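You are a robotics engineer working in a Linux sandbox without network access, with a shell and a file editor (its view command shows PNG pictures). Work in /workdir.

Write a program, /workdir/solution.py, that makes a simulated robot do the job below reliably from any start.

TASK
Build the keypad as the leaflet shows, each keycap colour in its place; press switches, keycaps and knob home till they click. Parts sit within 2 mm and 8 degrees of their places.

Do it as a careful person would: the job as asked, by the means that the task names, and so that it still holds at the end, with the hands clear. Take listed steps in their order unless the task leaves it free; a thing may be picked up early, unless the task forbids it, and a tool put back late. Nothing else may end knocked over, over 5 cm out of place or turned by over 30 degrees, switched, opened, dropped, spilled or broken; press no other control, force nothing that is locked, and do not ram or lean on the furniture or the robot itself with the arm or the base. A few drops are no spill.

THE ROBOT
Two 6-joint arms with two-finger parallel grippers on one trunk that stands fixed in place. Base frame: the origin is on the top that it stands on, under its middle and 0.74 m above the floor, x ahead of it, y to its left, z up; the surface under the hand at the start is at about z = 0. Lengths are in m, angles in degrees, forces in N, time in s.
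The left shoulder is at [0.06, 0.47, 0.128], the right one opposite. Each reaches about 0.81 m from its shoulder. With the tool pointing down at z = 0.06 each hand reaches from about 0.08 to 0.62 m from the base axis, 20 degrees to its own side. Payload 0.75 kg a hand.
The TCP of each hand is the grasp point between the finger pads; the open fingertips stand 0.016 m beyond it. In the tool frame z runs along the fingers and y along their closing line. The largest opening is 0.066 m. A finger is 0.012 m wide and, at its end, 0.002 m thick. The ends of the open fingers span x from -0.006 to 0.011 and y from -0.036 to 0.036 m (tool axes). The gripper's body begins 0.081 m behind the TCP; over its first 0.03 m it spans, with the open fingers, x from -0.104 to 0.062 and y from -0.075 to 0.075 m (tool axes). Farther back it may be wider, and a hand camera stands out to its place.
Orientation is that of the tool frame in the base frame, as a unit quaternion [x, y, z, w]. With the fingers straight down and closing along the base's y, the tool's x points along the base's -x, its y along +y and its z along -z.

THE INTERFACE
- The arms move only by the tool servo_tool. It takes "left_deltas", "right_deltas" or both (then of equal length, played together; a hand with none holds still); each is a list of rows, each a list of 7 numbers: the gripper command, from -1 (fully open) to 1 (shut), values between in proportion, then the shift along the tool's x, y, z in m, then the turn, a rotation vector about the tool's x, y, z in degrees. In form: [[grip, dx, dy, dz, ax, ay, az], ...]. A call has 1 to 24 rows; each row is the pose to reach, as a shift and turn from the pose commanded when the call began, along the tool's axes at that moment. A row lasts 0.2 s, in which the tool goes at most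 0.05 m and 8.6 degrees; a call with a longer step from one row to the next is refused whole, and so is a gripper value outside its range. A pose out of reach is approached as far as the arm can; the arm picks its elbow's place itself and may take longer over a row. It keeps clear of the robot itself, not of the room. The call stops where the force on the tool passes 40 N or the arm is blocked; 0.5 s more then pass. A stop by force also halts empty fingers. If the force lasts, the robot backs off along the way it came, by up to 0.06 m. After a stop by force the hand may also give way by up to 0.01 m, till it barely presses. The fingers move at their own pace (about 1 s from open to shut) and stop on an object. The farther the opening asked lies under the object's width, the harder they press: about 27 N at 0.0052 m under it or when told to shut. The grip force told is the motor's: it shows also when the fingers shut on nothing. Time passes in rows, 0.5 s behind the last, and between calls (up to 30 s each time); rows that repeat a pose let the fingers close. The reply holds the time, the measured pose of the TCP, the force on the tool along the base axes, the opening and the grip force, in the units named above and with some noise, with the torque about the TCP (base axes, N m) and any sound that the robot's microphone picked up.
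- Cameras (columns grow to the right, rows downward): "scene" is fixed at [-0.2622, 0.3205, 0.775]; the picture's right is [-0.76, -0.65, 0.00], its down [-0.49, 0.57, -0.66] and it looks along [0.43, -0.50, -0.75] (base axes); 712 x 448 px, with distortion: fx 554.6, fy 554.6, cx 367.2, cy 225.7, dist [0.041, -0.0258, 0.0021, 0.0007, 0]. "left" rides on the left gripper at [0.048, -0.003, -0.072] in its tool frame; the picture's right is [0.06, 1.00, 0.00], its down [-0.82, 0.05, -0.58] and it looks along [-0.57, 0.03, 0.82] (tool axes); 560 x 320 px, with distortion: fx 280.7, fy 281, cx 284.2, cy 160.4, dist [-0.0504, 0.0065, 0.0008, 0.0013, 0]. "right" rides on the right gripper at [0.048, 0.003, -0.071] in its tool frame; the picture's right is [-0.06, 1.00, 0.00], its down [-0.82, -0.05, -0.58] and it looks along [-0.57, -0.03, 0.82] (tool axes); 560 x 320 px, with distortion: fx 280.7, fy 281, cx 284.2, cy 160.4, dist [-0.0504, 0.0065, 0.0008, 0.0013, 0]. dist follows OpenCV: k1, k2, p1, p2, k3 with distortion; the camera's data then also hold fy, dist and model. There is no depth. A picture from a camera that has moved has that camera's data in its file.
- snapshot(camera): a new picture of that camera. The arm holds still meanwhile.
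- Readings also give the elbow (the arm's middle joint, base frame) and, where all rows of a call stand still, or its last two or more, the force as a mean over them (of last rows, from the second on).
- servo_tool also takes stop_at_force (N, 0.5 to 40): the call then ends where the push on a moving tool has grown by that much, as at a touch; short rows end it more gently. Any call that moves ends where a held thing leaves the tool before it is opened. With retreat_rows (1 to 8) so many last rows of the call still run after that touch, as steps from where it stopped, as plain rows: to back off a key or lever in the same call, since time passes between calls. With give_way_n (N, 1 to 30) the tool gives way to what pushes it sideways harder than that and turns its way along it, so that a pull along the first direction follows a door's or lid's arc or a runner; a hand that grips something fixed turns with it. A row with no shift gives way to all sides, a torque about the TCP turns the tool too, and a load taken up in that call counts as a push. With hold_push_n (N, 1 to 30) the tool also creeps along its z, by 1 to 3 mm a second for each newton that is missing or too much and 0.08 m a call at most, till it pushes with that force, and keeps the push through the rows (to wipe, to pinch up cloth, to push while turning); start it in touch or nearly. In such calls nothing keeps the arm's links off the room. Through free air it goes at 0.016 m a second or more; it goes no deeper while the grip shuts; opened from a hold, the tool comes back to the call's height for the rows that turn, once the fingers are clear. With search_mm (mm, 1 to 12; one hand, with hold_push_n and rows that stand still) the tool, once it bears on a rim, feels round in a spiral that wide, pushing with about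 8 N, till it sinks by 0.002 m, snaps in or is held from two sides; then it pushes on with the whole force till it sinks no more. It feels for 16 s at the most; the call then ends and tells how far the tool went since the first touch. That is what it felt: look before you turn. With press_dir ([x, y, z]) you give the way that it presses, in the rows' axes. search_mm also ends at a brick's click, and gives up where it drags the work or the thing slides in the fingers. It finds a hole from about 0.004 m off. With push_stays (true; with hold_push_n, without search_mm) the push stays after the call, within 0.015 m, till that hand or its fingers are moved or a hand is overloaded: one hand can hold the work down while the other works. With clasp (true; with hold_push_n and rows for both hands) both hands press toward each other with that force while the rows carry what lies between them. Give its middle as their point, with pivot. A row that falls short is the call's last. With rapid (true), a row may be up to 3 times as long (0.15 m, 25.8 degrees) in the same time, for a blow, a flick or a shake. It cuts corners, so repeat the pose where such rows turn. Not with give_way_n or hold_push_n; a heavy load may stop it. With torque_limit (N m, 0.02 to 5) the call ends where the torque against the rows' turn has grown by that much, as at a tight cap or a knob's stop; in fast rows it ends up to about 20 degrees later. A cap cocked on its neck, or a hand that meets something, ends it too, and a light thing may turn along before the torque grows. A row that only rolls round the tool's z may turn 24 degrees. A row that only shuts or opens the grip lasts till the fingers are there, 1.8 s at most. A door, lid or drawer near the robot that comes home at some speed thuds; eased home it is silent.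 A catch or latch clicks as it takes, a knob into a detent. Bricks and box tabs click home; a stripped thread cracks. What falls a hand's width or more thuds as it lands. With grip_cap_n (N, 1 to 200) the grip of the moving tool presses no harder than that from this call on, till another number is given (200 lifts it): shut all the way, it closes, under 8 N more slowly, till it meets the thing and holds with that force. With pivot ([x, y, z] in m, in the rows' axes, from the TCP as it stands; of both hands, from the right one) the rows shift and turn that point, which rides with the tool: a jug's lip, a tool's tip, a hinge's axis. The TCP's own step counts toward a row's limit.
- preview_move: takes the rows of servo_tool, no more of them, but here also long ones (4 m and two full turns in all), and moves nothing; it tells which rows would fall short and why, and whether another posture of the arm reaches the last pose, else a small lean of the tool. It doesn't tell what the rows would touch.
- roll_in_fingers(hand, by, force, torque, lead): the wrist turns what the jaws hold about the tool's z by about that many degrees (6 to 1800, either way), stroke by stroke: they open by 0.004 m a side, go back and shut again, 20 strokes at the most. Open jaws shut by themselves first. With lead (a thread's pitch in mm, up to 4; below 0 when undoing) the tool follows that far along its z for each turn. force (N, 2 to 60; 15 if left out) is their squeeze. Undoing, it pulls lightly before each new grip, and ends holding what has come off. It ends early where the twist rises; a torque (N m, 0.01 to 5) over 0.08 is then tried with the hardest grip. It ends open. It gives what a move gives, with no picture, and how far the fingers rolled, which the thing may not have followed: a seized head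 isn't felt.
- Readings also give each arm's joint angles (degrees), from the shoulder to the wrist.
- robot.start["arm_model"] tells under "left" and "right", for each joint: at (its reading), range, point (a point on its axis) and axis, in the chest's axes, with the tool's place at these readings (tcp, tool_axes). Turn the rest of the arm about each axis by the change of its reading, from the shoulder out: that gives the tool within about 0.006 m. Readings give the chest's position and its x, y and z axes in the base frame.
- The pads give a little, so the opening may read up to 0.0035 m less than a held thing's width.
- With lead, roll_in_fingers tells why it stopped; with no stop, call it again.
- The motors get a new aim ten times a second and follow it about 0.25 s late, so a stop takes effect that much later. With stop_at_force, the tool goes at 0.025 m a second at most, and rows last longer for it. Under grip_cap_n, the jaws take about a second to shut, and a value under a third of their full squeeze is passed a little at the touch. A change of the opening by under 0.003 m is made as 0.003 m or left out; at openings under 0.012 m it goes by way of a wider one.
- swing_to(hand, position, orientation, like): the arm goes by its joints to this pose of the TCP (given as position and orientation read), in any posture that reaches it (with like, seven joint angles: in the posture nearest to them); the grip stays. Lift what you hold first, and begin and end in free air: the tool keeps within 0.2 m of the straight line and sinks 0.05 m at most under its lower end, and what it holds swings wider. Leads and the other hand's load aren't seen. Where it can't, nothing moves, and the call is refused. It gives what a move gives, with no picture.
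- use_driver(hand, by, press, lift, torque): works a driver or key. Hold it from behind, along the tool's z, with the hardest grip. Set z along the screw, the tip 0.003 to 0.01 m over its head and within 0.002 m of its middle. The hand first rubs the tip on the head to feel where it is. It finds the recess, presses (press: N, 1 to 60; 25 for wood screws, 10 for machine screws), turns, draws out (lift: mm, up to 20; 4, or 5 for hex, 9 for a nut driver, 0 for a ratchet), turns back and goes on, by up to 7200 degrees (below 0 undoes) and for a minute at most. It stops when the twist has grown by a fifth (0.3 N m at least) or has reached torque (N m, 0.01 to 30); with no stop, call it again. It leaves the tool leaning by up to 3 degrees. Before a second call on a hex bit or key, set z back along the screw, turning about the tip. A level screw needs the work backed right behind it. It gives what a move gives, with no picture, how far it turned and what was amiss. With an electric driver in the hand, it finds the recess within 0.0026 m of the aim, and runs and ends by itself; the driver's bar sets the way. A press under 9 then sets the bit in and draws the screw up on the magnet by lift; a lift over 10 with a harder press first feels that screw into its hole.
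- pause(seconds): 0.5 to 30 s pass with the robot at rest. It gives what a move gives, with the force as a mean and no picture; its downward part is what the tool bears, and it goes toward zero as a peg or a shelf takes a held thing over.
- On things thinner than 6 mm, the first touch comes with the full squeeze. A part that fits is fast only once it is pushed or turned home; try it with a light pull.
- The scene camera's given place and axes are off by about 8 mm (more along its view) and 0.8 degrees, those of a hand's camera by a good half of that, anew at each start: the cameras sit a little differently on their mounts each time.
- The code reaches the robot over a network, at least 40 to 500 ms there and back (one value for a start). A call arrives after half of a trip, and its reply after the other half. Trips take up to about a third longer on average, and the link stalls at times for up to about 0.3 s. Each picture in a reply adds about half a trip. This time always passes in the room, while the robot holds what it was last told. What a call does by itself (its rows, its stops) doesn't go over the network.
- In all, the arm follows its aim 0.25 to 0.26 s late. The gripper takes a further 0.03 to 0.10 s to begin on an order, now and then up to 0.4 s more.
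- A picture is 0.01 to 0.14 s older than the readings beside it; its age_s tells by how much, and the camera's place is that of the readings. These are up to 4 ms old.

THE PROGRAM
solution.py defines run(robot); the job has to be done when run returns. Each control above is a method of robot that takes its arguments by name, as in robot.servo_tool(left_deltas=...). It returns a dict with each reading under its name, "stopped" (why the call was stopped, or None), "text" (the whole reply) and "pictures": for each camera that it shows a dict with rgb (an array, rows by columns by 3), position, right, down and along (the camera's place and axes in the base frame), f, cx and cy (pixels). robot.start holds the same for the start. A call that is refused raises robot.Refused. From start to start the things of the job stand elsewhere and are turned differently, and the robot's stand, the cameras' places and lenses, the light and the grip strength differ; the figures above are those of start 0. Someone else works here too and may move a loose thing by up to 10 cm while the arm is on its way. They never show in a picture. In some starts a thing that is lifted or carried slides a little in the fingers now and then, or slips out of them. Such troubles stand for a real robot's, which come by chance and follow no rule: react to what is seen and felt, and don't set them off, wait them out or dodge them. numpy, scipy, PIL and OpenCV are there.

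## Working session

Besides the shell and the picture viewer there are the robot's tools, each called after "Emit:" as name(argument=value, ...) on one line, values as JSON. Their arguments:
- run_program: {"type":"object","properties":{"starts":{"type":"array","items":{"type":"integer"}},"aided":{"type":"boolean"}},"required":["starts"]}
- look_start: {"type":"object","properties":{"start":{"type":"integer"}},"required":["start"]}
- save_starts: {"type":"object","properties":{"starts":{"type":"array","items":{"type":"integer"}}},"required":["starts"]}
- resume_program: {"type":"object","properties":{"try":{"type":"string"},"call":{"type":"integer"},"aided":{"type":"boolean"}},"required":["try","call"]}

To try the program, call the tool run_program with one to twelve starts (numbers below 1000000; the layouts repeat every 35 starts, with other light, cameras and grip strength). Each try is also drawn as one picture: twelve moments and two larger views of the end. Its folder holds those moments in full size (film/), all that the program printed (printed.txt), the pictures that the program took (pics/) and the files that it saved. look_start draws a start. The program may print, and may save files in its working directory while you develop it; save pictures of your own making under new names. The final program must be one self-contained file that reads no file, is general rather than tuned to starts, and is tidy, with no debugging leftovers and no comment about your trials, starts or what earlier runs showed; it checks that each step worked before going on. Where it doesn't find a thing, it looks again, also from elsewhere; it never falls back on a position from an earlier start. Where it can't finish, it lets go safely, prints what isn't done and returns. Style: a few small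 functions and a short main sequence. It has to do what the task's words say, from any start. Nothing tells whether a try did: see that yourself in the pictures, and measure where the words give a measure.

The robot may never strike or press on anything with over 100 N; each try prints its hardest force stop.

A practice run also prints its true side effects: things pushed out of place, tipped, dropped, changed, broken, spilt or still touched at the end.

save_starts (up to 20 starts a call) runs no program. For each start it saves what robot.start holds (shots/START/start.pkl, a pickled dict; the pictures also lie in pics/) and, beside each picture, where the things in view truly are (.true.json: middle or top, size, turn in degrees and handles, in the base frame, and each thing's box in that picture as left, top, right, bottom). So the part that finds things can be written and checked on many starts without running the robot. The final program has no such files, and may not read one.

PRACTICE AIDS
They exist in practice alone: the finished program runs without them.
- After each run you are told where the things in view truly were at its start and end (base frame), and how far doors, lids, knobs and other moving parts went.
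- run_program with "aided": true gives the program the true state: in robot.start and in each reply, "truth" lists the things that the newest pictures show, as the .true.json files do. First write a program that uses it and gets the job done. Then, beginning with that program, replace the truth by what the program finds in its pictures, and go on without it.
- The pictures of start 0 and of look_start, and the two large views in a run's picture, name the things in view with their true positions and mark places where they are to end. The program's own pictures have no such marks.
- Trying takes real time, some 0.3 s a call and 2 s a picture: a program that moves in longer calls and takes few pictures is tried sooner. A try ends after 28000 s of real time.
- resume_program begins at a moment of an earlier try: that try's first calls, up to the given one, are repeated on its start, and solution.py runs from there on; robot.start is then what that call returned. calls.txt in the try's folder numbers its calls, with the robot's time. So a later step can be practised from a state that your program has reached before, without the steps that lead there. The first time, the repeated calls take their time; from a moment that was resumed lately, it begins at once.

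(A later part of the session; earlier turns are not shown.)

Emit:
run_program(starts=[10,11,34], aided=true)

```text
start 10: the program ran to its end; ended at 361 s after 243 calls; force stops 0; side effects: kp switch5 is still touched; picture: runs/014_start10/film.png
truly, at the start (base frame, m): keypad case middle [0.276, -0.117, 0.016], turned 20.0 degrees; key switch middle [0.38, -0.088, 0.008], turned -156.0 degrees; red keycap middle [0.285, -0.373, 0.005], turned 144.0 degrees; key switch middle [0.317, 0.031, 0.008], turned -173.0 degrees; yellow keycap middle [0.272, -0.457, 0.005], turned -30.0 degrees; key switch middle [0.467, -0.051, 0.008], turned -112.0 degrees; green keycap middle [0.418, -0.138, 0.005], turned -105.0 degrees; key switch middle [0.251, -0.014, 0.008], turned 37.0 degrees; blue keycap middle [0.319, -0.218, 0.005], turned -91.0 degrees; key switch middle [0.144, 0.053, 0.008], turned -106.0 degrees; white keycap middle [0.145, -0.214, 0.005], turned -141.0 degrees; key switch middle [0.326, -0.026, 0.008], turned 39.0 degrees; purple keycap middle [0.469, -0.212, 0.005], turned 16.0 degrees; volume knob middle [0.387, 0.016, 0.008], turned 62.0 degrees; blue timer module middle [0.333, 0.26, 0.006], turned -82.0 degrees; red power module middle [0.273, 0.26, 0.008], turned -96.0 degrees
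truly, at the end (base frame, m): keypad case middle [0.276, -0.118, 0.016], turned 20.0 degrees; key switch middle [0.38, -0.088, 0.008], turned -156.0 degrees; red keycap middle [0.285, -0.373, 0.005], turned 144.0 degrees; key switch middle [0.317, 0.031, 0.008], turned -173.0 degrees; yellow keycap middle [0.272, -0.457, 0.005], turned -30.0 degrees; key switch middle [0.467, -0.051, 0.008], turned -112.0 degrees; green keycap middle [0.418, -0.138, 0.005], turned -105.0 degrees; key switch middle [0.251, -0.014, 0.008], turned 37.0 degrees; blue keycap middle [0.319, -0.218, 0.005], turned -91.0 degrees; key switch middle [0.144, 0.053, 0.008], turned -106.0 degrees; white keycap middle [0.145, -0.214, 0.005], turned -141.0 degrees; key switch middle [0.249, -0.106, 0.024], turned 19.0 degrees; purple keycap middle [0.469, -0.212, 0.005], turned 16.0 degrees; volume knob middle [0.387, 0.016, 0.008], turned 62.0 degrees; black sleeve middle [0.388, 0.335, 0.01], turned 90.0 degrees; round buzzer middle [0.333, 0.335, 0.006], turned -90.0 degrees
-0.03 -2.11] post [ 1.75 -0.03 -3.1 ] F 3.9 
180  False 0.93 rel [ 1.79 -0.98 -2.18] rpy [-0.02 -0.11 -0.26] cam side [-1.  0.]
POKE off [ 1.18 -0.99] trace [0.32 0.18 4.87] [-0.36 -0.25  3.53] [ 0.12 -0.18  1.9 ] [ 0.42 -0.16  0.56] pre [ 1.6  -1.15 -1.23] post [ 1.78 -0.98 -2.45] F 14.0 
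187  False 0.93 rel [ 0.77  0.09 -2.21] rpy [-0.21  0.28  0.05] cam side [-1.  0.]
POKE off [0.92 0.31] trace [-0.05 -0.24  4.49] [-0.21 -0.37  2.51] [-0.46 -0.52  1.57] [-0.23 -0.31  0.11] pre [ 0.69  0.   -1.68] post [ 0.72  0.03 -2.39] F 11.6 
194  False 0.92 rel [ 0.15 -0.55 -2.27] rpy [-0.32  0.29  0.09] cam side [-1.  0.]
POKE off [ 1.35 -0.28] trace [-0.27 -0.65  3.29] [-1.2  -0.39  1.91] [-1.42 -0.33  1.39] [-1.33 -0.6  -0.4 ] pre [ 0.01 -0.87 -2.19] post [ 0.36 -0.62 -2.23] F 5.5 
201  False 0.92 rel [ 2.93  0.6  -2.4 ] rpy [ 0.41 -0.55 -0.  ] cam side [-1.  0.]
POKE off [ 1.71 -0.59] trace [-0.54  0.6   4.82] [0.11 1.38 4.06] [1.45 1.61 3.85] [1.23 1.15 0.43] pre [ 2.94  0.56 -1.36] post [ 2.99  0.76 -2.16] F 9.8 
208  False 0.92 rel [ 0.45 -0.89 -2.15] rpy [-0.11  0.42 -0.12] cam side [-1.  0.]
POKE off [0.6  0.42] trace [0.87 1.29 4.86] [-0.77 -0.2   3.3 ] [-0.28 -0.6   2.  ] [-0.55 -1.32 -0.15] pre [ 0.04 -0.89 -1.93] post [ 0.05 -0.83 -2.09] F 13.6 
215  False 0.92 rel [ 0.3   0.41 -2.14] rpy [-0.11 -0.01 -0.11] cam side [-1.  0.]
POKE off [0.92 0.9 ] trace [ 0.02 -0.18  4.99] [0.06 0.11 3.16] [0.05 0.1  1.56] [-0.63 -0.29 -0.09] pre [ 0.29  0.61 -1.87] post [ 0.02  0.47 -2.11] F 12.1 
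222  False 0.92 rel [-0.02 -1.2  -2.16] rpy [-0.24  0.33  0.35] cam side [-1.  0.]
POKE off [ 0.98 -0.28] trace [-0.09  0.23  3.95] [-0.87 -0.53  2.9 ] [-1.07 -0.77  1.8 ] [-1.29 -1.   -0.49] pre [-0.31 -1.29 -2.27] post [-0.09 -1.07 -2.3 ] F 10.0 
229  False 0.91 rel [-0.06 -1.24 -2.28] rpy [-0.34  0.48  0.03] cam side [-1.  0.]
POKE off [ 0.72 -0.49] trace [-0.44 -0.13  4.31] [-0.72 -0.    3.05] [-1.06 -0.38  1.57] [-1.02 -0.87 -0.52] pre [-0.29 -1.36 -2.31] post [-0.13 -1.26 -2.28] F 8.3 
236  False 0.91 rel [ 0.5  -0.51 -2.19] rpy [ 0.01 -0.21  0.15] cam side [-1.  0.]
POKE off [0.32 0.28] trace [-0.3   0.73  5.93] [-0.74  0.47  2.96] [-0.82  0.73  1.62] [-0.1  -0.68 -0.29] pre [ 0.22 -0.39 -2.07] post [ 0.25 -0.48 -2.24] F 12.6 
243  False 0.94 rel [ 1.59  0.46 -3.39] rpy [-0.17  0.32 -0.24] cam side [-1.  0.]
POKE off [1.16 0.58] trace [-0.52 -0.13  2.56] [-0.55 -0.22  2.47] [-0.52 -0.3   2.03] [-0.71 -0.68  0.1 ] pre [ 0.45 -0.09 -1.68] post [ 1.37  0.53 -3.38] F 5.4

start 11: the program ran to its end; ended at 385 s after 261 calls; force stops 0; side effects: kp switch5 is still touched; picture: runs/014_start11/film.png
truly, at the start (base frame, m): keypad case middle [0.337, -0.03, 0.016], turned -98.0 degrees; key switch middle [0.161, -0.176, 0.008], turned -149.0 degrees; red keycap middle [0.234, -0.158, 0.005], turned 59.0 degrees; key switch middle [0.247, 0.139, 0.008], turned 72.0 degrees; yellow keycap middle [0.386, -0.203, 0.005], turned 138.0 degrees; key switch middle [0.215, 0.072, 0.008], turned 88.0 degrees; green keycap middle [0.18, -0.375, 0.005], turned -17.0 degrees; key switch middle [0.385, 0.123, 0.008], turned -78.0 degrees; blue keycap middle [0.174, -0.083, 0.005], turned 141.0 degrees; key switch middle [0.175, 0.07, 0.008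], turned -137.0 degrees; white keycap middle [0.188, -0.219, 0.005], turned 62.0 degrees; key switch middle [0.249, 0.055, 0.008], turned -10.0 degrees; purple keycap middle [0.238, -0.338, 0.005], turned 160.0 degrees; volume knob middle [0.333, -0.281, 0.008], turned 2.0 degrees; brass thumb nut middle [0.395, 0.27, 0.007], turned -90.0 degrees; black sleeve middle [0.338, 0.28, 0.01], turned 90.0 degrees
truly, at the end (base frame, m): keypad case middle [0.337, -0.03, 0.016], turned -98.0 degrees; key switch middle [0.161, -0.176, 0.008], turned -149.0 degrees; red keycap middle [0.234, -0.158, 0.005], turned 59.0 degrees; key switch middle [0.247, 0.139, 0.008], turned 72.0 degrees; yellow keycap middle [0.386, -0.203, 0.005], turned 138.0 degrees; key switch middle [0.215, 0.072, 0.008], turned 88.0 degrees; green keycap middle [0.18, -0.375, 0.005], turned -17.0 degrees; key switch middle [0.385, 0.123, 0.008], turned -78.0 degrees; blue keycap middle [0.174, -0.083, 0.005], turned 141.0 degrees; key switch middle [0.175, 0.07, 0.008], turned -137.0 degrees; white keycap middle [0.188, -0.219, 0.005], turned 62.0 degrees; key switch middle [0.36, -0.014, 0.025], turned -8.0 degrees; purple keycap middle [0.238, -0.338, 0.005], turned 160.0 degrees; volume knob middle [0.333, -0.281, 0.008], turned 2.0 degrees; keypad leaflet middle [0.554, -0.172, 0.133], turned -93.0 degrees; clock leaflet middle [0.567, 0.51, 0.133], turned -90.0 degrees
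 [-0.96  0.48 -4.48] post [-1.65  0.47 -4.17] F -0.2 
198  False 0.78 rel [-3.36 -0.19 -5.1 ] rpy [0.31 0.75 0.13] cam side [1. 0.]
POKE off [-1.47 -0.48] trace [0.6  0.12 3.99] [ 0.69 -0.08  4.31] [-0.11 -0.36  4.56] [-2.22  0.35  4.62] pre [-3.69 -0.14  1.83] post [-3.47  0.15 -5.04] F 4.4 
205  False 0.8 rel [-1.54 -1.57 -3.47] rpy [0.28 0.45 0.22] cam side [1. 0.]
POKE off [-1.   -0.58] trace [-1.6  -0.34  6.99] [-2.16 -0.5   2.56] [-0.86 -1.03 -0.74] [-0.89 -1.01 -0.72] pre [-1.89 -1.59 -3.51] post [-1.78 -1.61 -3.56] F 12.2 
212  False 0.83 rel [-1.47 -0.28 -4.61] rpy [-0.13 -0.25  0.16] cam side [1. 0.]
POKE off [-1.72  0.28] trace [-1.8   1.03  3.68] [-1.24  0.48  1.7 ] [-0.04 -0.52 -2.03] [-0.03 -0.52 -2.01] pre [-1.75 -0.24 -4.8 ] post [-1.67 -0.35 -4.82] F 4.1 
219  False 0.79 rel [-2.69 -0.15 -2.72] rpy [0.02 0.16 0.21] cam side [1. 0.]
POKE off [-2.41  0.17] trace [-0.98  0.12  6.38] [ 0.14 -0.6   0.93] [ 0.43 -0.69  0.71] [ 0.48 -0.66  0.65] pre [-1.92 -0.49 -2.14] post [-2.68  0.05 -2.76] F 0.2 
226  False 0.81 rel [-1.79 -0.49 -3.63] rpy [ 0.21  0.26 -0.13] cam side [ 1. -0.]
POKE off [-1.66  0.05] trace [0.21 0.31 6.19] [-1.03  0.6   5.51] [ 0.61 -0.31 -1.24] [ 0.62 -0.31 -0.9 ] pre [-1.04 -0.27 -3.69] post [-1.68 -0.16 -3.29] F 0.4 
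233  False 0.81 rel [-1.21  0.19 -2.92] rpy [-0.03 -0.05  0.02] cam side [1. 0.]
POKE off [-1.43  0.09] trace [-0.46 -0.2   4.59] [ 0.32 -0.07  1.37] [ 0.48 -0.04  1.01] [ 0.79 -0.06  0.19] pre [-0.64  0.03 -2.6 ] post [-1.21  0.34 -2.95] F 4.0 
240  False 0.8 rel [-0.48 -0.3  -4.44] rpy [-0.02 -0.2   0.08] cam side [1. 0.]
POKE off [-1.08 -0.34] trace [-0.17  0.29  4.32] [ 0.61 -0.01  1.19] [ 0.8  -0.11  0.82] [ 0.73 -0.07 -0.75] pre [-0.36 -0.41 -3.54] post [-0.48 -0.17 -4.55] F 0.8 
247  False 0.79 rel [-0.89  0.34 -4.13] rpy [-0.04 -0.29  0.16] cam side [1. 0.]
POKE off [-0.76  0.33] trace [ 0.33 -0.16  3.78] [ 0.68 -0.3   2.79] [ 1.02 -0.38  0.15] [ 0.14  0.1  -1.39] pre [-0.61  0.42 -4.19] post [-0.76  0.52 -4.17] F 1.9 
254  False 0.79 rel [ 0.08 -0.06 -4.2 ] rpy [ 0.14  0.18 -0.08] cam side [1. 0.]
POKE off [-1.02  0.52] trace [ 0.18 -0.1   6.24] [-0.62  0.23  4.68] [-0.56  0.38  3.02] [ 0.95 -0.3  -1.4 ] pre [-0.07  0.23 -4.19] post [-0.01  0.18 -4.19] F 0.1 
261  False 0.83 rel [-1.39  0.3  -4.26] rpy [ 0.21  0.42 -0.  ] cam side [1. 0.]
POKE off [-1.04  0.38] trace [ 0.27 -0.01  4.25] [ 0.2  -0.03  4.6 ] [-0.74  0.3   4.53] [-0.54  0.16  0.03] pre [-1.58  0.54 -2.76] post [-1.46  0.5  -4.32] F 0.6

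start 34: the program ran to its end; ended at 375 s after 263 calls; force stops 0; side effects: kp switch4 is still touched; picture: runs/014_start34/film.png
truly, at the start (base frame, m): keypad case middle [0.328, -0.227, 0.016], turned -90.0 degrees; key switch middle [0.448, -0.06, 0.008], turned 18.0 degrees; red keycap middle [0.245, -0.34, 0.005], turned -75.0 degrees; key switch middle [0.249, -0.002, 0.008], turned 46.0 degrees; yellow keycap middle [0.171, -0.127, 0.005], turned -34.0 degrees; key switch middle [0.324, -0.02, 0.008], turned 29.0 degrees; green keycap middle [0.216, -0.172, 0.005], turned -169.0 degrees; key switch middle [0.463, -0.28, 0.008], turned 159.0 degrees; blue keycap middle [0.323, -0.33, 0.005], turned 101.0 degrees; key switch middle [0.425, -0.275, 0.008], turned -141.0 degrees; white keycap middle [0.348, -0.459, 0.005], turned 77.0 degrees; key switch middle [0.378, -0.083, 0.008], turned -92.0 degrees; purple keycap middle [0.194, -0.299, 0.005], turned 31.0 degrees; volume knob middle [0.325, -0.11, 0.008], turned -79.0 degrees; red power module middle [0.273, 0.16, 0.008], turned -96.0 degrees; blue timer module middle [0.333, 0.16, 0.006], turned -82.0 degrees
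truly, at the end (base frame, m): keypad case middle [0.328, -0.227, 0.016], turned -90.0 degrees; key switch middle [0.448, -0.06, 0.008], turned 18.0 degrees; red keycap middle [0.245, -0.34, 0.005], turned -75.0 degrees; key switch middle [0.249, -0.002, 0.008], turned 46.0 degrees; yellow keycap middle [0.171, -0.127, 0.005], turned -34.0 degrees; key switch middle [0.324, -0.02, 0.008], turned 29.0 degrees; green keycap middle [0.216, -0.172, 0.005], turned -169.0 degrees; blue keycap middle [0.323, -0.33, 0.005], turned 101.0 degrees; key switch middle [0.352, -0.205, 0.026], turned -90.0 degrees; white keycap middle [0.348, -0.459, 0.005], turned 77.0 degrees; key switch middle [0.378, -0.083, 0.008], turned -92.0 degrees; purple keycap middle [0.194, -0.299, 0.005], turned 31.0 degrees; volume knob middle [0.325, -0.11, 0.008], turned -79.0 degrees; clock base middle [0.303, 0.41, 0.024], turned -90.0 degrees; keypad leaflet middle [0.612, -0.199, 0.133], turned -90.0 degrees; clock leaflet middle [0.617, 0.41, 0.133], turned -90.0 degrees
9 -0.69 -1.59] post [-0.46 -0.28 -2.45] F 12.2 
200  False 0.86 rel [ 0.12  0.36 -2.44] rpy [-0.28 -0.43 -0.1 ] cam side [ 1. -0.]
POKE off [-0.95 -0.49] trace [ 0.06 -1.52  4.24] [ 0.87 -1.79  1.45] [ 1.83 -0.74 -0.06] [ 1.07  0.64 -0.74] pre [ 0.12  0.15 -2.3 ] post [-0.07  0.26 -2.72] F 5.8 
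207  False 0.84 rel [-0.54 -0.14 -2.57] rpy [-0.42 -0.47 -0.1 ] cam side [ 1. -0.]
POKE off [-1.35  0.28] trace [ 0.28 -0.1   3.68] [ 0.51 -0.42  2.05] [ 0.64 -0.52  1.27] [ 1.03 -0.66  0.46] pre [-0.32 -0.38 -1.1 ] post [-0.78 -0.04 -2.56] F 7.8 
214  False 0.88 rel [ 0.25 -0.27 -2.56] rpy [-0.13 -0.22 -0.11] cam side [ 1. -0.]
POKE off [-0.52  0.58] trace [0.52 0.62 4.34] [0.43 0.32 2.81] [-0.41  0.62  1.51] [ 0.8  -0.91 -1.  ] pre [ 0.29 -0.32 -2.56] post [ 0.22 -0.4  -2.64] F 10.3 
221  False 0.87 rel [-2.26  1.67 -1.63] rpy [ 0.37  0.19 -0.02] cam side [ 1. -0.]
POKE off [-1.12  0.76] trace [-0.71 -0.13  4.9 ] [-0.41 -0.5   3.08] [-1.05  0.54  2.25] [-1.38  0.69  1.57] pre [-2.5   1.45  0.02] post [-2.6   1.73 -1.69] F 15.5 
228  False 0.83 rel [-1.33  0.23 -3.43] rpy [0.17 0.09 0.23] cam side [1. 0.]
POKE off [-0.91  0.71] trace [ 0.2  -0.06  5.18] [-0.23  0.46  3.05] [-0.    0.19  1.7 ] [-0.    0.11 -0.14] pre [-0.91  0.82 -1.7 ] post [-1.72  0.4  -3.34] F 5.9 
235  False 0.9 rel [ 0.06 -0.29 -2.5 ] rpy [0.59 0.57 0.16] cam side [1. 0.]
POKE off [-0.97 -0.33] trace [-1.65  1.09  6.11] [ 0.22 -0.35  2.9 ] [0.58 0.66 2.48] [0.32 0.73 1.68] pre [-0.65  0.4   0.12] post [ 0.15 -0.35 -2.48] F 4.6 
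242  False 0.86 rel [-0.75  0.1  -2.66] rpy [ 0.23  0.02 -0.01] cam side [ 1. -0.]
POKE off [-0.67  0.46] trace [ 0.78 -0.02  4.46] [0.55 0.21 2.7 ] [0.6  0.16 2.4 ] [-0.18 -0.27  0.23] pre [-0.84  0.19 -1.33] post [-0.91  0.21 -2.79] F 10.3 
249  False 0.86 rel [-0.21 -1.95 -1.65] rpy [-0.24 -0.36  0.05] cam side [1. 0.]
POKE off [-0.71 -0.26] trace [ 1.27 -0.15  4.17] [ 0.87 -0.76  2.  ] [ 0.5  -1.23  1.61] [ 0.63 -1.58 -0.22] pre [-0.08 -1.84 -1.78] post [-0.16 -1.76 -1.76] F 9.5 
256  False 0.86 rel [-0.79 -1.34 -1.54] rpy [-0.43 -0.36  0.15] cam side [1. 0.]
POKE off [-1.38 -0.63] trace [-0.3  -0.51  3.99] [ 0.27 -0.71  2.1 ] [ 0.23 -0.41  0.76] [ 0.32 -0.51  0.59] pre [-1.06 -1.14 -0.97] post [-0.88 -1.42 -1.62] F 10.1 
263  False 0.87 rel [-2.67  3.68 -1.48] rpy [ 0.31  0.25 -0.11] cam side [ 1. -0.]
POKE off [-0.55  0.45] trace [ 0.78 -0.62  5.03] [ 0.35 -0.08  2.74] [-0.58  1.41  2.08] [-1.43  2.69  1.94] pre [-1.98  3.14  0.38] post [-2.79  3.49 -1.82] F 10.9
```

```bash
cd /workdir; for s in 10 11 34; do grep -e POKE -e z0 -e hold -e held -e touch runs/014_start$s/printed.txt | cut -c1-250; done
```

```text
kin hold [-0.32 -0.31  6.53] rpy [-179.9    -0.31 -179.88]
held 0.7659574468085106 [-0.32  0.02  5.64] rpy [-178.71   -1.65  179.74]
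75 touch False 0.93 rel [ 1.71  3.25 -1.79] rpy [ 0.09 -0.33  0.08] cam side [-1.  0.]
z0 -1.7879299636122565 guess [ 0.89 -0.  ]
POKE off [0.33 0.68] trace [-1.46 -1.49  1.8 ] [-1.73 -2.22 -0.2 ] [-0.93 -1.   -0.43] [ 0.56 -0.02 -0.66] pre [ 0.89  0.66 -2.45] post [ 1.71  0.23 -2.91] F 9.8 
POKE off [1.5  0.35] trace [ 0.04 -0.1   3.78] [ 0.05 -0.19  2.64] [ 0.34 -0.4   1.92] [ 0.79 -0.06  0.12] pre [ 2.29  0.29 -1.67] post [ 2.17  0.52 -2.72] F 6.7 
POKE off [ 1.01 -0.14] trace [-0.54 -0.51  1.96] [-1.05 -1.01  1.44] [-0.83 -1.12  0.27] [ 0.06 -0.53 -0.48] pre [ 1.07 -0.67 -2.27] post [ 1.26 -0.41 -3.01] F 2.7 
POKE off [1.55 0.88] trace [ 1.45 -0.61  5.05] [ 0.94 -1.08  3.65] [ 0.22 -1.13  1.79] [-0.56 -0.43 -0.75] pre [ 0.99  0.45 -2.54] post [ 1.3   0.57 -3.04] F 8.9 
POKE off [1.7  0.59] trace [ 0.21 -0.2   4.85] [ 0.57 -0.27  3.26] [ 0.5  -0.37  1.39] [-0.22 -0.73  0.31] pre [ 1.48 -0.14 -1.48] post [ 1.66  0.24 -3.93] F 5.5 
POKE off [ 1.05 -0.54] trace [-0.04  0.02  4.52] [-0.24 -0.2   3.09] [0.18 0.05 1.8 ] [0.09 0.08 0.26] pre [ 1.14 -0.46 -1.53] post [ 1.57  0.03 -4.33] F 7.1 
POKE off [0.89 0.3 ] trace [0.22 0.66 4.28] [0.41 0.84 4.31] [1.07 1.3  4.35] [0.32 0.85 0.54] pre [ 1.21  1.14 -1.25] post [ 1.67  0.5  -2.99] F 11.2 
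POKE off [0.31 0.18] trace [-1.05 -0.6   5.24] [-0.73 -0.45  2.33] [-0.95 -1.05  0.25] [-0.9  -0.89  0.02] pre [-0.59 -0.71 -1.77] post [-0.29 -0.34 -1.95] F 8.9 
POKE off [1.09 0.31] trace [0.61 0.18 4.84] [0.61 1.42 3.89] [1.78 2.77 3.35] [ 0.01  0.41 -1.13] pre [ 1.1   0.72 -2.92] post [ 1.76  0.28 -3.5 ] F 5.5 
POKE off [ 0.36 -0.3 ] trace [1.89 1.42 6.11] [3.11 2.99 5.81] [ 0.05  0.24 -0.08] [-0.19  0.13 -0.41] pre [ 0.17 -0.17 -2.19] post [ 0.3  -0.01 -2.21] F 11.6 
POKE off [ 0.7  -0.53] trace [1.72 1.14 6.42] [-0.51 -0.28  2.48] [-0.74 -0.42  1.73] [-0.98 -0.37 -0.42] pre [-0.28 -0.9  -2.21] post [-0.24 -0.8  -2.38] F 10.6 
POKE off [ 1.68 -0.22] trace [-0.73  0.62  4.35] [-1.2   0.45  3.05] [-0.58  0.05  1.36] [-0.32 -0.17  0.54] pre [ 1.36 -0.39 -1.25] post [ 1.82 -0.04 -3.35] F 5.5 
POKE off [ 1.04 -0.12] trace [0.06 0.39 5.28] [-0.01  0.4   3.16] [0.08 0.25 0.85] [ 0.7  -0.59  0.21] pre [ 1.74 -0.7  -1.58] post [ 1.92 -0.38 -2.62] F 7.4 
POKE off [1.61 0.59] trace [0.09 0.51 4.09] [-0.79 -0.37  2.63] [-1.   -0.52  0.7 ] [-1.22 -0.62 -0.32] pre [ 0.38 -0.03 -2.11] post [ 1.75 -0.03 -3.1 ] F 3.9 
POKE off [ 1.18 -0.99] trace [0.32 0.18 4.87] [-0.36 -0.25  3.53] [ 0.12 -0.18  1.9 ] [ 0.42 -0.16  0.56] pre [ 1.6  -1.15 -1.23] post [ 1.78 -0.98 -2.45] F 14.0 
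POKE off [0.92 0.31] trace [-0.05 -0.24  4.49] [-0.21 -0.37  2.51] [-0.46 -0.52  1.57] [-0.23 -0.31  0.11] pre [ 0.69  0.   -1.68] post [ 0.72  0.03 -2.39] F 11.6 
POKE off [ 1.35 -0.28] trace [-0.27 -0.65  3.29] [-1.2  -0.39  1.91] [-1.42 -0.33  1.39] [-1.33 -0.6  -0.4 ] pre [ 0.01 -0.87 -2.19] post [ 0.36 -0.62 -2.23] F 5.5 
POKE off [ 1.71 -0.59] trace [-0.54  0.6   4.82] [0.11 1.38 4.06] [1.45 1.61 3.85] [1.23 1.15 0.43] pre [ 2.94  0.56 -1.36] post [ 2.99  0.76 -2.16] F 9.8 
POKE off [0.6  0.42] trace [0.87 1.29 4.86] [-0.77 -0.2   3.3 ] [-0.28 -0.6   2.  ] [-0.55 -1.32 -0.15] pre [ 0.04 -0.89 -1.93] post [ 0.05 -0.83 -2.09] F 13.6 
POKE off [0.92 0.9 ] trace [ 0.02 -0.18  4.99] [0.06 0.11 3.16] [0.05 0.1  1.56] [-0.63 -0.29 -0.09] pre [ 0.29  0.61 -1.87] post [ 0.02  0.47 -2.11] F 12.1 
POKE off [ 0.98 -0.28] trace [-0.09  0.23  3.95] [-0.87 -0.53  2.9 ] [-1.07 -0.77  1.8 ] [-1.29 -1.   -0.49] pre [-0.31 -1.29 -2.27] post [-0.09 -1.07 -2.3 ] F 10.0 
POKE off [ 0.72 -0.49] trace [-0.44 -0.13  4.31] [-0.72 -0.    3.05] [-1.06 -0.38  1.57] [-1.02 -0.87 -0.52] pre [-0.29 -1.36 -2.31] post [-0.13 -1.26 -2.28] F 8.3 
POKE off [0.32 0.28] trace [-0.3   0.73  5.93] [-0.74  0.47  2.96] [-0.82  0.73  1.62] [-0.1  -0.68 -0.29] pre [ 0.22 -0.39 -2.07] post [ 0.25 -0.48 -2.24] F 12.6 
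POKE off [1.16 0.58] trace [-0.52 -0.13  2.56] [-0.55 -0.22  2.47] [-0.52 -0.3   2.03] [-0.71 -0.68  0.1 ] pre [ 0.45 -0.09 -1.68] post [ 1.37  0.53 -3.38] F 5.4 
kin hold [0.35 0.2  6.52] rpy [-179.95   -0.21  -90.34]
held 0.6904761904761905 [ 0.03 -2.42  6.49] rpy [-179.82   -6.52  -90.01]
93 touch False 0.7 rel [-0.33  3.29 -2.79] rpy [-0.04 -0.12  0.03] cam side [1. 0.]
z0 -2.791998412962297 guess [-1.4  0. ]
POKE off [-0.58 -0.59] trace [ 0.58 -0.85  2.8 ] [-0.09 -0.64  4.28] [-0.46 -0.55  4.76] [-1.67 -0.02  2.98] pre [-2.25 -0.62  0.19] post [-3.25 -0.12 -1.94] F 1.2 
POKE off [-1.69  0.42] trace [ 3.49 -1.71  0.05] [ 0.97 -0.91 -0.46] [-0.51  0.1  -1.19] [-0.68  0.13 -1.34] pre [-2.38  0.55 -4.13] post [-2.52  0.56 -4.2 ] F 3.3 
POKE off [-1.37  0.9 ] trace [0.63 0.5  3.45] [0.55 0.24 2.75] [ 0.49  0.37 -0.6 ] [ 0.32  0.34 -0.67] pre [-1.06  1.24 -3.46] post [-1.69  0.32 -4.4 ] F 4.2 
POKE off [-1.31 -0.28] trace [-0.53  0.35  4.53] [ 0.34 -0.13  1.13] [ 0.59 -0.22  0.66] [ 0.75 -0.32 -0.32] pre [-0.56 -0.61 -3.11] post [-1.13 -0.53 -3.43] F 4.4 
POKE off [-1.57 -0.49] trace [-1.29  0.29  9.07] [ 1.27 -0.9  -0.73] [ 1.27 -0.84 -0.69] [-0.98  0.14  2.28] pre [-2.55 -0.35 -0.51] post [-3.82  0.3   0.18] F 2.0 
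POKE off [-1.97  0.28] trace [ 0.8  -0.43  0.74] [ 0.95 -0.53  1.06] [ 0.12 -0.22  2.42] [-1.33 -0.07  4.28] pre [-3.3   0.21  1.49] post [-4.53  0.91 -0.99] F 1.4 
POKE off [-1.13  0.58] trace [ 1.01 -1.33  1.4 ] [ 1.16 -1.38  0.28] [-0.31 -0.91 -1.61] [-0.84 -0.59 -1.69] pre [-1.98 -0.01 -4.48] post [-2.2   0.33 -4.81] F 0.9 
POKE off [-1.74  0.76] trace [0.63 1.1  3.53] [0.98 1.16 2.58] [0.85 1.09 2.09] [ 0.87  0.33 -0.49] pre [-0.87  1.09 -3.28] post [-2.01  0.26 -4.35] F 4.9 
POKE off [-1.53  0.71] trace [-0.47  0.27  5.39] [0.06 0.01 3.65] [ 0.44 -0.2   2.26] [ 0.32 -0.29  2.62] pre [-1.21  0.42 -0.17] post [-2.05  0.67 -3.41] F 1.3 
POKE off [-1.59 -0.33] trace [-0.   -0.32  4.99] [ 0.09 -0.14  3.85] [0.07 0.03 3.6 ] [-1.04  0.25  0.93] pre [-2.63 -0.08 -1.86] post [-3.16  0.35 -4.32] F 5.0 
POKE off [-1.28  0.46] trace [-1.59  0.27  6.1 ] [ 0.81 -0.52 -1.76] [ 0.81 -0.52 -1.76] [-0.61 -0.01  0.35] pre [-1.9   0.45 -2.44] post [-1.84  0.59 -3.5 ] F 2.4 
POKE off [-1.32 -0.26] trace [ 0.68 -0.3   3.74] [ 0.7  -0.34  4.04] [-0.62  0.15  6.13] [-1.19  0.33  2.33] pre [-2.52  0.07 -0.46] post [-2.97 -0.05 -5.11] F 2.7 
POKE off [-2.   -0.63] trace [0.4  0.27 5.79] [-0.74  0.55  5.91] [-0.32  0.25  0.54] [-0.22  0.24  0.36] pre [-2.22 -0.39 -2.43] post [-2.38 -0.06 -4.52] F 3.9 
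POKE off [-1.17  0.45] trace [-1.51 -0.2   5.86] [ 1.37 -0.34 -1.7 ] [ 1.55 -0.23 -1.73] [ 0.21  0.03 -1.69] pre [-0.96  0.48 -4.48] post [-1.65  0.47 -4.17] F -0.2 
POKE off [-1.47 -0.48] trace [0.6  0.12 3.99] [ 0.69 -0.08  4.31] [-0.11 -0.36  4.56] [-2.22  0.35  4.62] pre [-3.69 -0.14  1.83] post [-3.47  0.15 -5.04] F 4.4 
POKE off [-1.   -0.58] trace [-1.6  -0.34  6.99] [-2.16 -0.5   2.56] [-0.86 -1.03 -0.74] [-0.89 -1.01 -0.72] pre [-1.89 -1.59 -3.51] post [-1.78 -1.61 -3.56] F 12.2 
POKE off [-1.72  0.28] trace [-1.8   1.03  3.68] [-1.24  0.48  1.7 ] [-0.04 -0.52 -2.03] [-0.03 -0.52 -2.01] pre [-1.75 -0.24 -4.8 ] post [-1.67 -0.35 -4.82] F 4.1 
POKE off [-2.41  0.17] trace [-0.98  0.12  6.38] [ 0.14 -0.6   0.93] [ 0.43 -0.69  0.71] [ 0.48 -0.66  0.65] pre [-1.92 -0.49 -2.14] post [-2.68  0.05 -2.76] F 0.2 
POKE off [-1.66  0.05] trace [0.21 0.31 6.19] [-1.03  0.6   5.51] [ 0.61 -0.31 -1.24] [ 0.62 -0.31 -0.9 ] pre [-1.04 -0.27 -3.69] post [-1.68 -0.16 -3.29] F 0.4 
POKE off [-1.43  0.09] trace [-0.46 -0.2   4.59] [ 0.32 -0.07  1.37] [ 0.48 -0.04  1.01] [ 0.79 -0.06  0.19] pre [-0.64  0.03 -2.6 ] post [-1.21  0.34 -2.95] F 4.0 
POKE off [-1.08 -0.34] trace [-0.17  0.29  4.32] [ 0.61 -0.01  1.19] [ 0.8  -0.11  0.82] [ 0.73 -0.07 -0.75] pre [-0.36 -0.41 -3.54] post [-0.48 -0.17 -4.55] F 0.8 
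POKE off [-0.76  0.33] trace [ 0.33 -0.16  3.78] [ 0.68 -0.3   2.79] [ 1.02 -0.38  0.15] [ 0.14  0.1  -1.39] pre [-0.61  0.42 -4.19] post [-0.76  0.52 -4.17] F 1.9 
POKE off [-1.02  0.52] trace [ 0.18 -0.1   6.24] [-0.62  0.23  4.68] [-0.56  0.38  3.02] [ 0.95 -0.3  -1.4 ] pre [-0.07  0.23 -4.19] post [-0.01  0.18 -4.19] F 0.1 
POKE off [-1.04  0.38] trace [ 0.27 -0.01  4.25] [ 0.2  -0.03  4.6 ] [-0.74  0.3   4.53] [-0.54  0.16  0.03] pre [-1.58  0.54 -2.76] post [-1.46  0.5  -4.32] F 0.6 
kin hold [-0.61  0.19  6.44] rpy [-179.92    0.08   -0.16]
held 0.875 [-0.71 -0.23  7.34] rpy [179.96   0.05   0.  ]
95 touch False 0.87 rel [ 0.63  3.48 -1.56] rpy [-0.11  0.08 -0.09] cam side [ 1. -0.]
z0 -1.5589534798075566 guess [-0.78  0.  ]
POKE off [-1.36  0.18] trace [-1.05  0.46  2.14] [-0.83 -0.14  1.44] [ 0.43 -1.25 -0.14] [ 0.28 -1.11 -0.31] pre [-1.08 -0.93 -1.87] post [-1.87 -0.29 -3.58] F 4.2 
POKE off [-0.59  0.31] trace [0.37 0.11 3.57] [-0.31 -0.59  2.39] [-0.54 -0.59  1.23] [-0.5  -0.54  0.75] pre [-1.09 -0.22 -0.81] post [-1.33  0.49 -2.53] F 7.2 
POKE off [-1.31 -0.3 ] trace [ 0.31 -0.82  4.16] [ 0.83 -0.69  1.25] [ 0.98 -0.86  0.3 ] [ 0.99 -0.78 -0.15] pre [-0.32 -1.07 -1.71] post [-0.56 -0.83 -1.71] F 8.1 
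POKE off [-0.98 -0.53] trace [0.37 0.8  4.96] [-0.5   1.49  5.17] [0.67 0.28 2.77] [ 0.34 -0.02  1.67] pre [-0.64 -0.55  0.12] post [-1.81 -0.46 -1.01] F 2.7 
POKE off [ 0.   -0.22] trace [ 0.16 -0.12  3.72] [0.65 0.22 3.29] [0.49 0.38 2.  ] [-0.05  0.9   0.  ] pre [-0.04  0.68 -1.56] post [-0.22  0.77 -1.81] F 13.7 
POKE off [-0.63 -0.12] trace [-0.34 -1.08  3.4 ] [-0.27 -1.27  3.13] [-0.3  -0.33  1.93] [-0.38 -0.17  0.02] pre [-1.01 -0.28 -1.54] post [-1.04 -0.24 -1.95] F 2.8 
POKE off [-0.07  0.59] trace [ 0.43 -0.87  4.4 ] [ 0.24 -0.53  3.68] [-0.47 -0.15  1.4 ] [-0.65  0.16 -0.27] pre [-0.72  0.76 -1.83] post [-1.24  0.73 -2.32] F 7.5 
POKE off [-0.49 -0.99] trace [-2.84 -0.5   4.36] [ 0.67 -0.01  2.29] [0.89 0.44 2.04] [0.47 0.5  0.95] pre [-0.02 -0.49 -0.61] post [-0.56 -0.7  -1.74] F 10.9 
POKE off [-0.76  0.31] trace [-0.37  1.27  6.48] [-1.83  2.76  4.87] [-0.21  1.06  1.39] [ 0.45  0.12 -0.15] pre [-0.31  0.42 -1.71] post [-0.67  0.39 -2.49] F 13.5 
POKE off [-0.33 -0.28] trace [ 0.56 -0.55  2.75] [ 0.92 -0.8   1.84] [ 1.05 -1.05  0.62] [ 0.82 -0.84 -0.12] pre [ 0.5  -1.12 -1.68] post [ 0.07 -0.4  -2.5 ] F 5.8 
POKE off [ 0.04 -0.59] trace [0.2  0.28 5.51] [0.29 0.41 3.19] [0.32 0.11 1.76] [ 0.    0.38 -1.04] pre [ 0.05 -0.21 -2.6 ] post [-0.01 -0.21 -2.67] F 12.4 
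POKE off [-1.08  0.42] trace [0.06 0.29 4.59] [ 0.07 -0.1   3.17] [-0.11  0.24  1.89] [-0.33  0.28  0.47] pre [-1.41  0.7  -1.09] post [-1.89  0.16 -4.11] F 8.5 
POKE off [-0.76  0.9 ] trace [0.37 0.84 3.5 ] [ 0.05 -0.18  3.1 ] [-0.47  0.34  2.81] [-0.93  0.62  0.48] pre [-1.69  1.52 -1.08] post [-1.95  0.12 -4.14] F 6.8 
POKE off [-0.69 -0.28] trace [0.05 0.22 5.13] [0.12 0.31 4.11] [0.1  0.41 2.03] [ 0.51 -0.4  -0.03] pre [-0.19 -0.69 -1.59] post [-0.46 -0.28 -2.45] F 12.2 
POKE off [-0.95 -0.49] trace [ 0.06 -1.52  4.24] [ 0.87 -1.79  1.45] [ 1.83 -0.74 -0.06] [ 1.07  0.64 -0.74] pre [ 0.12  0.15 -2.3 ] post [-0.07  0.26 -2.72] F 5.8 
POKE off [-1.35  0.28] trace [ 0.28 -0.1   3.68] [ 0.51 -0.42  2.05] [ 0.64 -0.52  1.27] [ 1.03 -0.66  0.46] pre [-0.32 -0.38 -1.1 ] post [-0.78 -0.04 -2.56] F 7.8 
POKE off [-0.52  0.58] trace [0.52 0.62 4.34] [0.43 0.32 2.81] [-0.41  0.62  1.51] [ 0.8  -0.91 -1.  ] pre [ 0.29 -0.32 -2.56] post [ 0.22 -0.4  -2.64] F 10.3 
POKE off [-1.12  0.76] trace [-0.71 -0.13  4.9 ] [-0.41 -0.5   3.08] [-1.05  0.54  2.25] [-1.38  0.69  1.57] pre [-2.5   1.45  0.02] post [-2.6   1.73 -1.69] F 15.5 
POKE off [-0.91  0.71] trace [ 0.2  -0.06  5.18] [-0.23  0.46  3.05] [-0.    0.19  1.7 ] [-0.    0.11 -0.14] pre [-0.91  0.82 -1.7 ] post [-1.72  0.4  -3.34] F 5.9 
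POKE off [-0.97 -0.33] trace [-1.65  1.09  6.11] [ 0.22 -0.35  2.9 ] [0.58 0.66 2.48] [0.32 0.73 1.68] pre [-0.65  0.4   0.12] post [ 0.15 -0.35 -2.48] F 4.6 
POKE off [-0.67  0.46] trace [ 0.78 -0.02  4.46] [0.55 0.21 2.7 ] [0.6  0.16 2.4 ] [-0.18 -0.27  0.23] pre [-0.84  0.19 -1.33] post [-0.91  0.21 -2.79] F 10.3 
POKE off [-0.71 -0.26] trace [ 1.27 -0.15  4.17] [ 0.87 -0.76  2.  ] [ 0.5  -1.23  1.61] [ 0.63 -1.58 -0.22] pre [-0.08 -1.84 -1.78] post [-0.16 -1.76 -1.76] F 9.5 
POKE off [-1.38 -0.63] trace [-0.3  -0.51  3.99] [ 0.27 -0.71  2.1 ] [ 0.23 -0.41  0.76] [ 0.32 -0.51  0.59] pre [-1.06 -1.14 -0.97] post [-0.88 -1.42 -1.62] F 10.1 
POKE off [-0.55  0.45] trace [ 0.78 -0.62  5.03] [ 0.35 -0.08  2.74] [-0.58  1.41  2.08] [-1.43  2.69  1.94] pre [-1.98  3.14  0.38] post [-2.79  3.49 -1.82] F 10.9 
```

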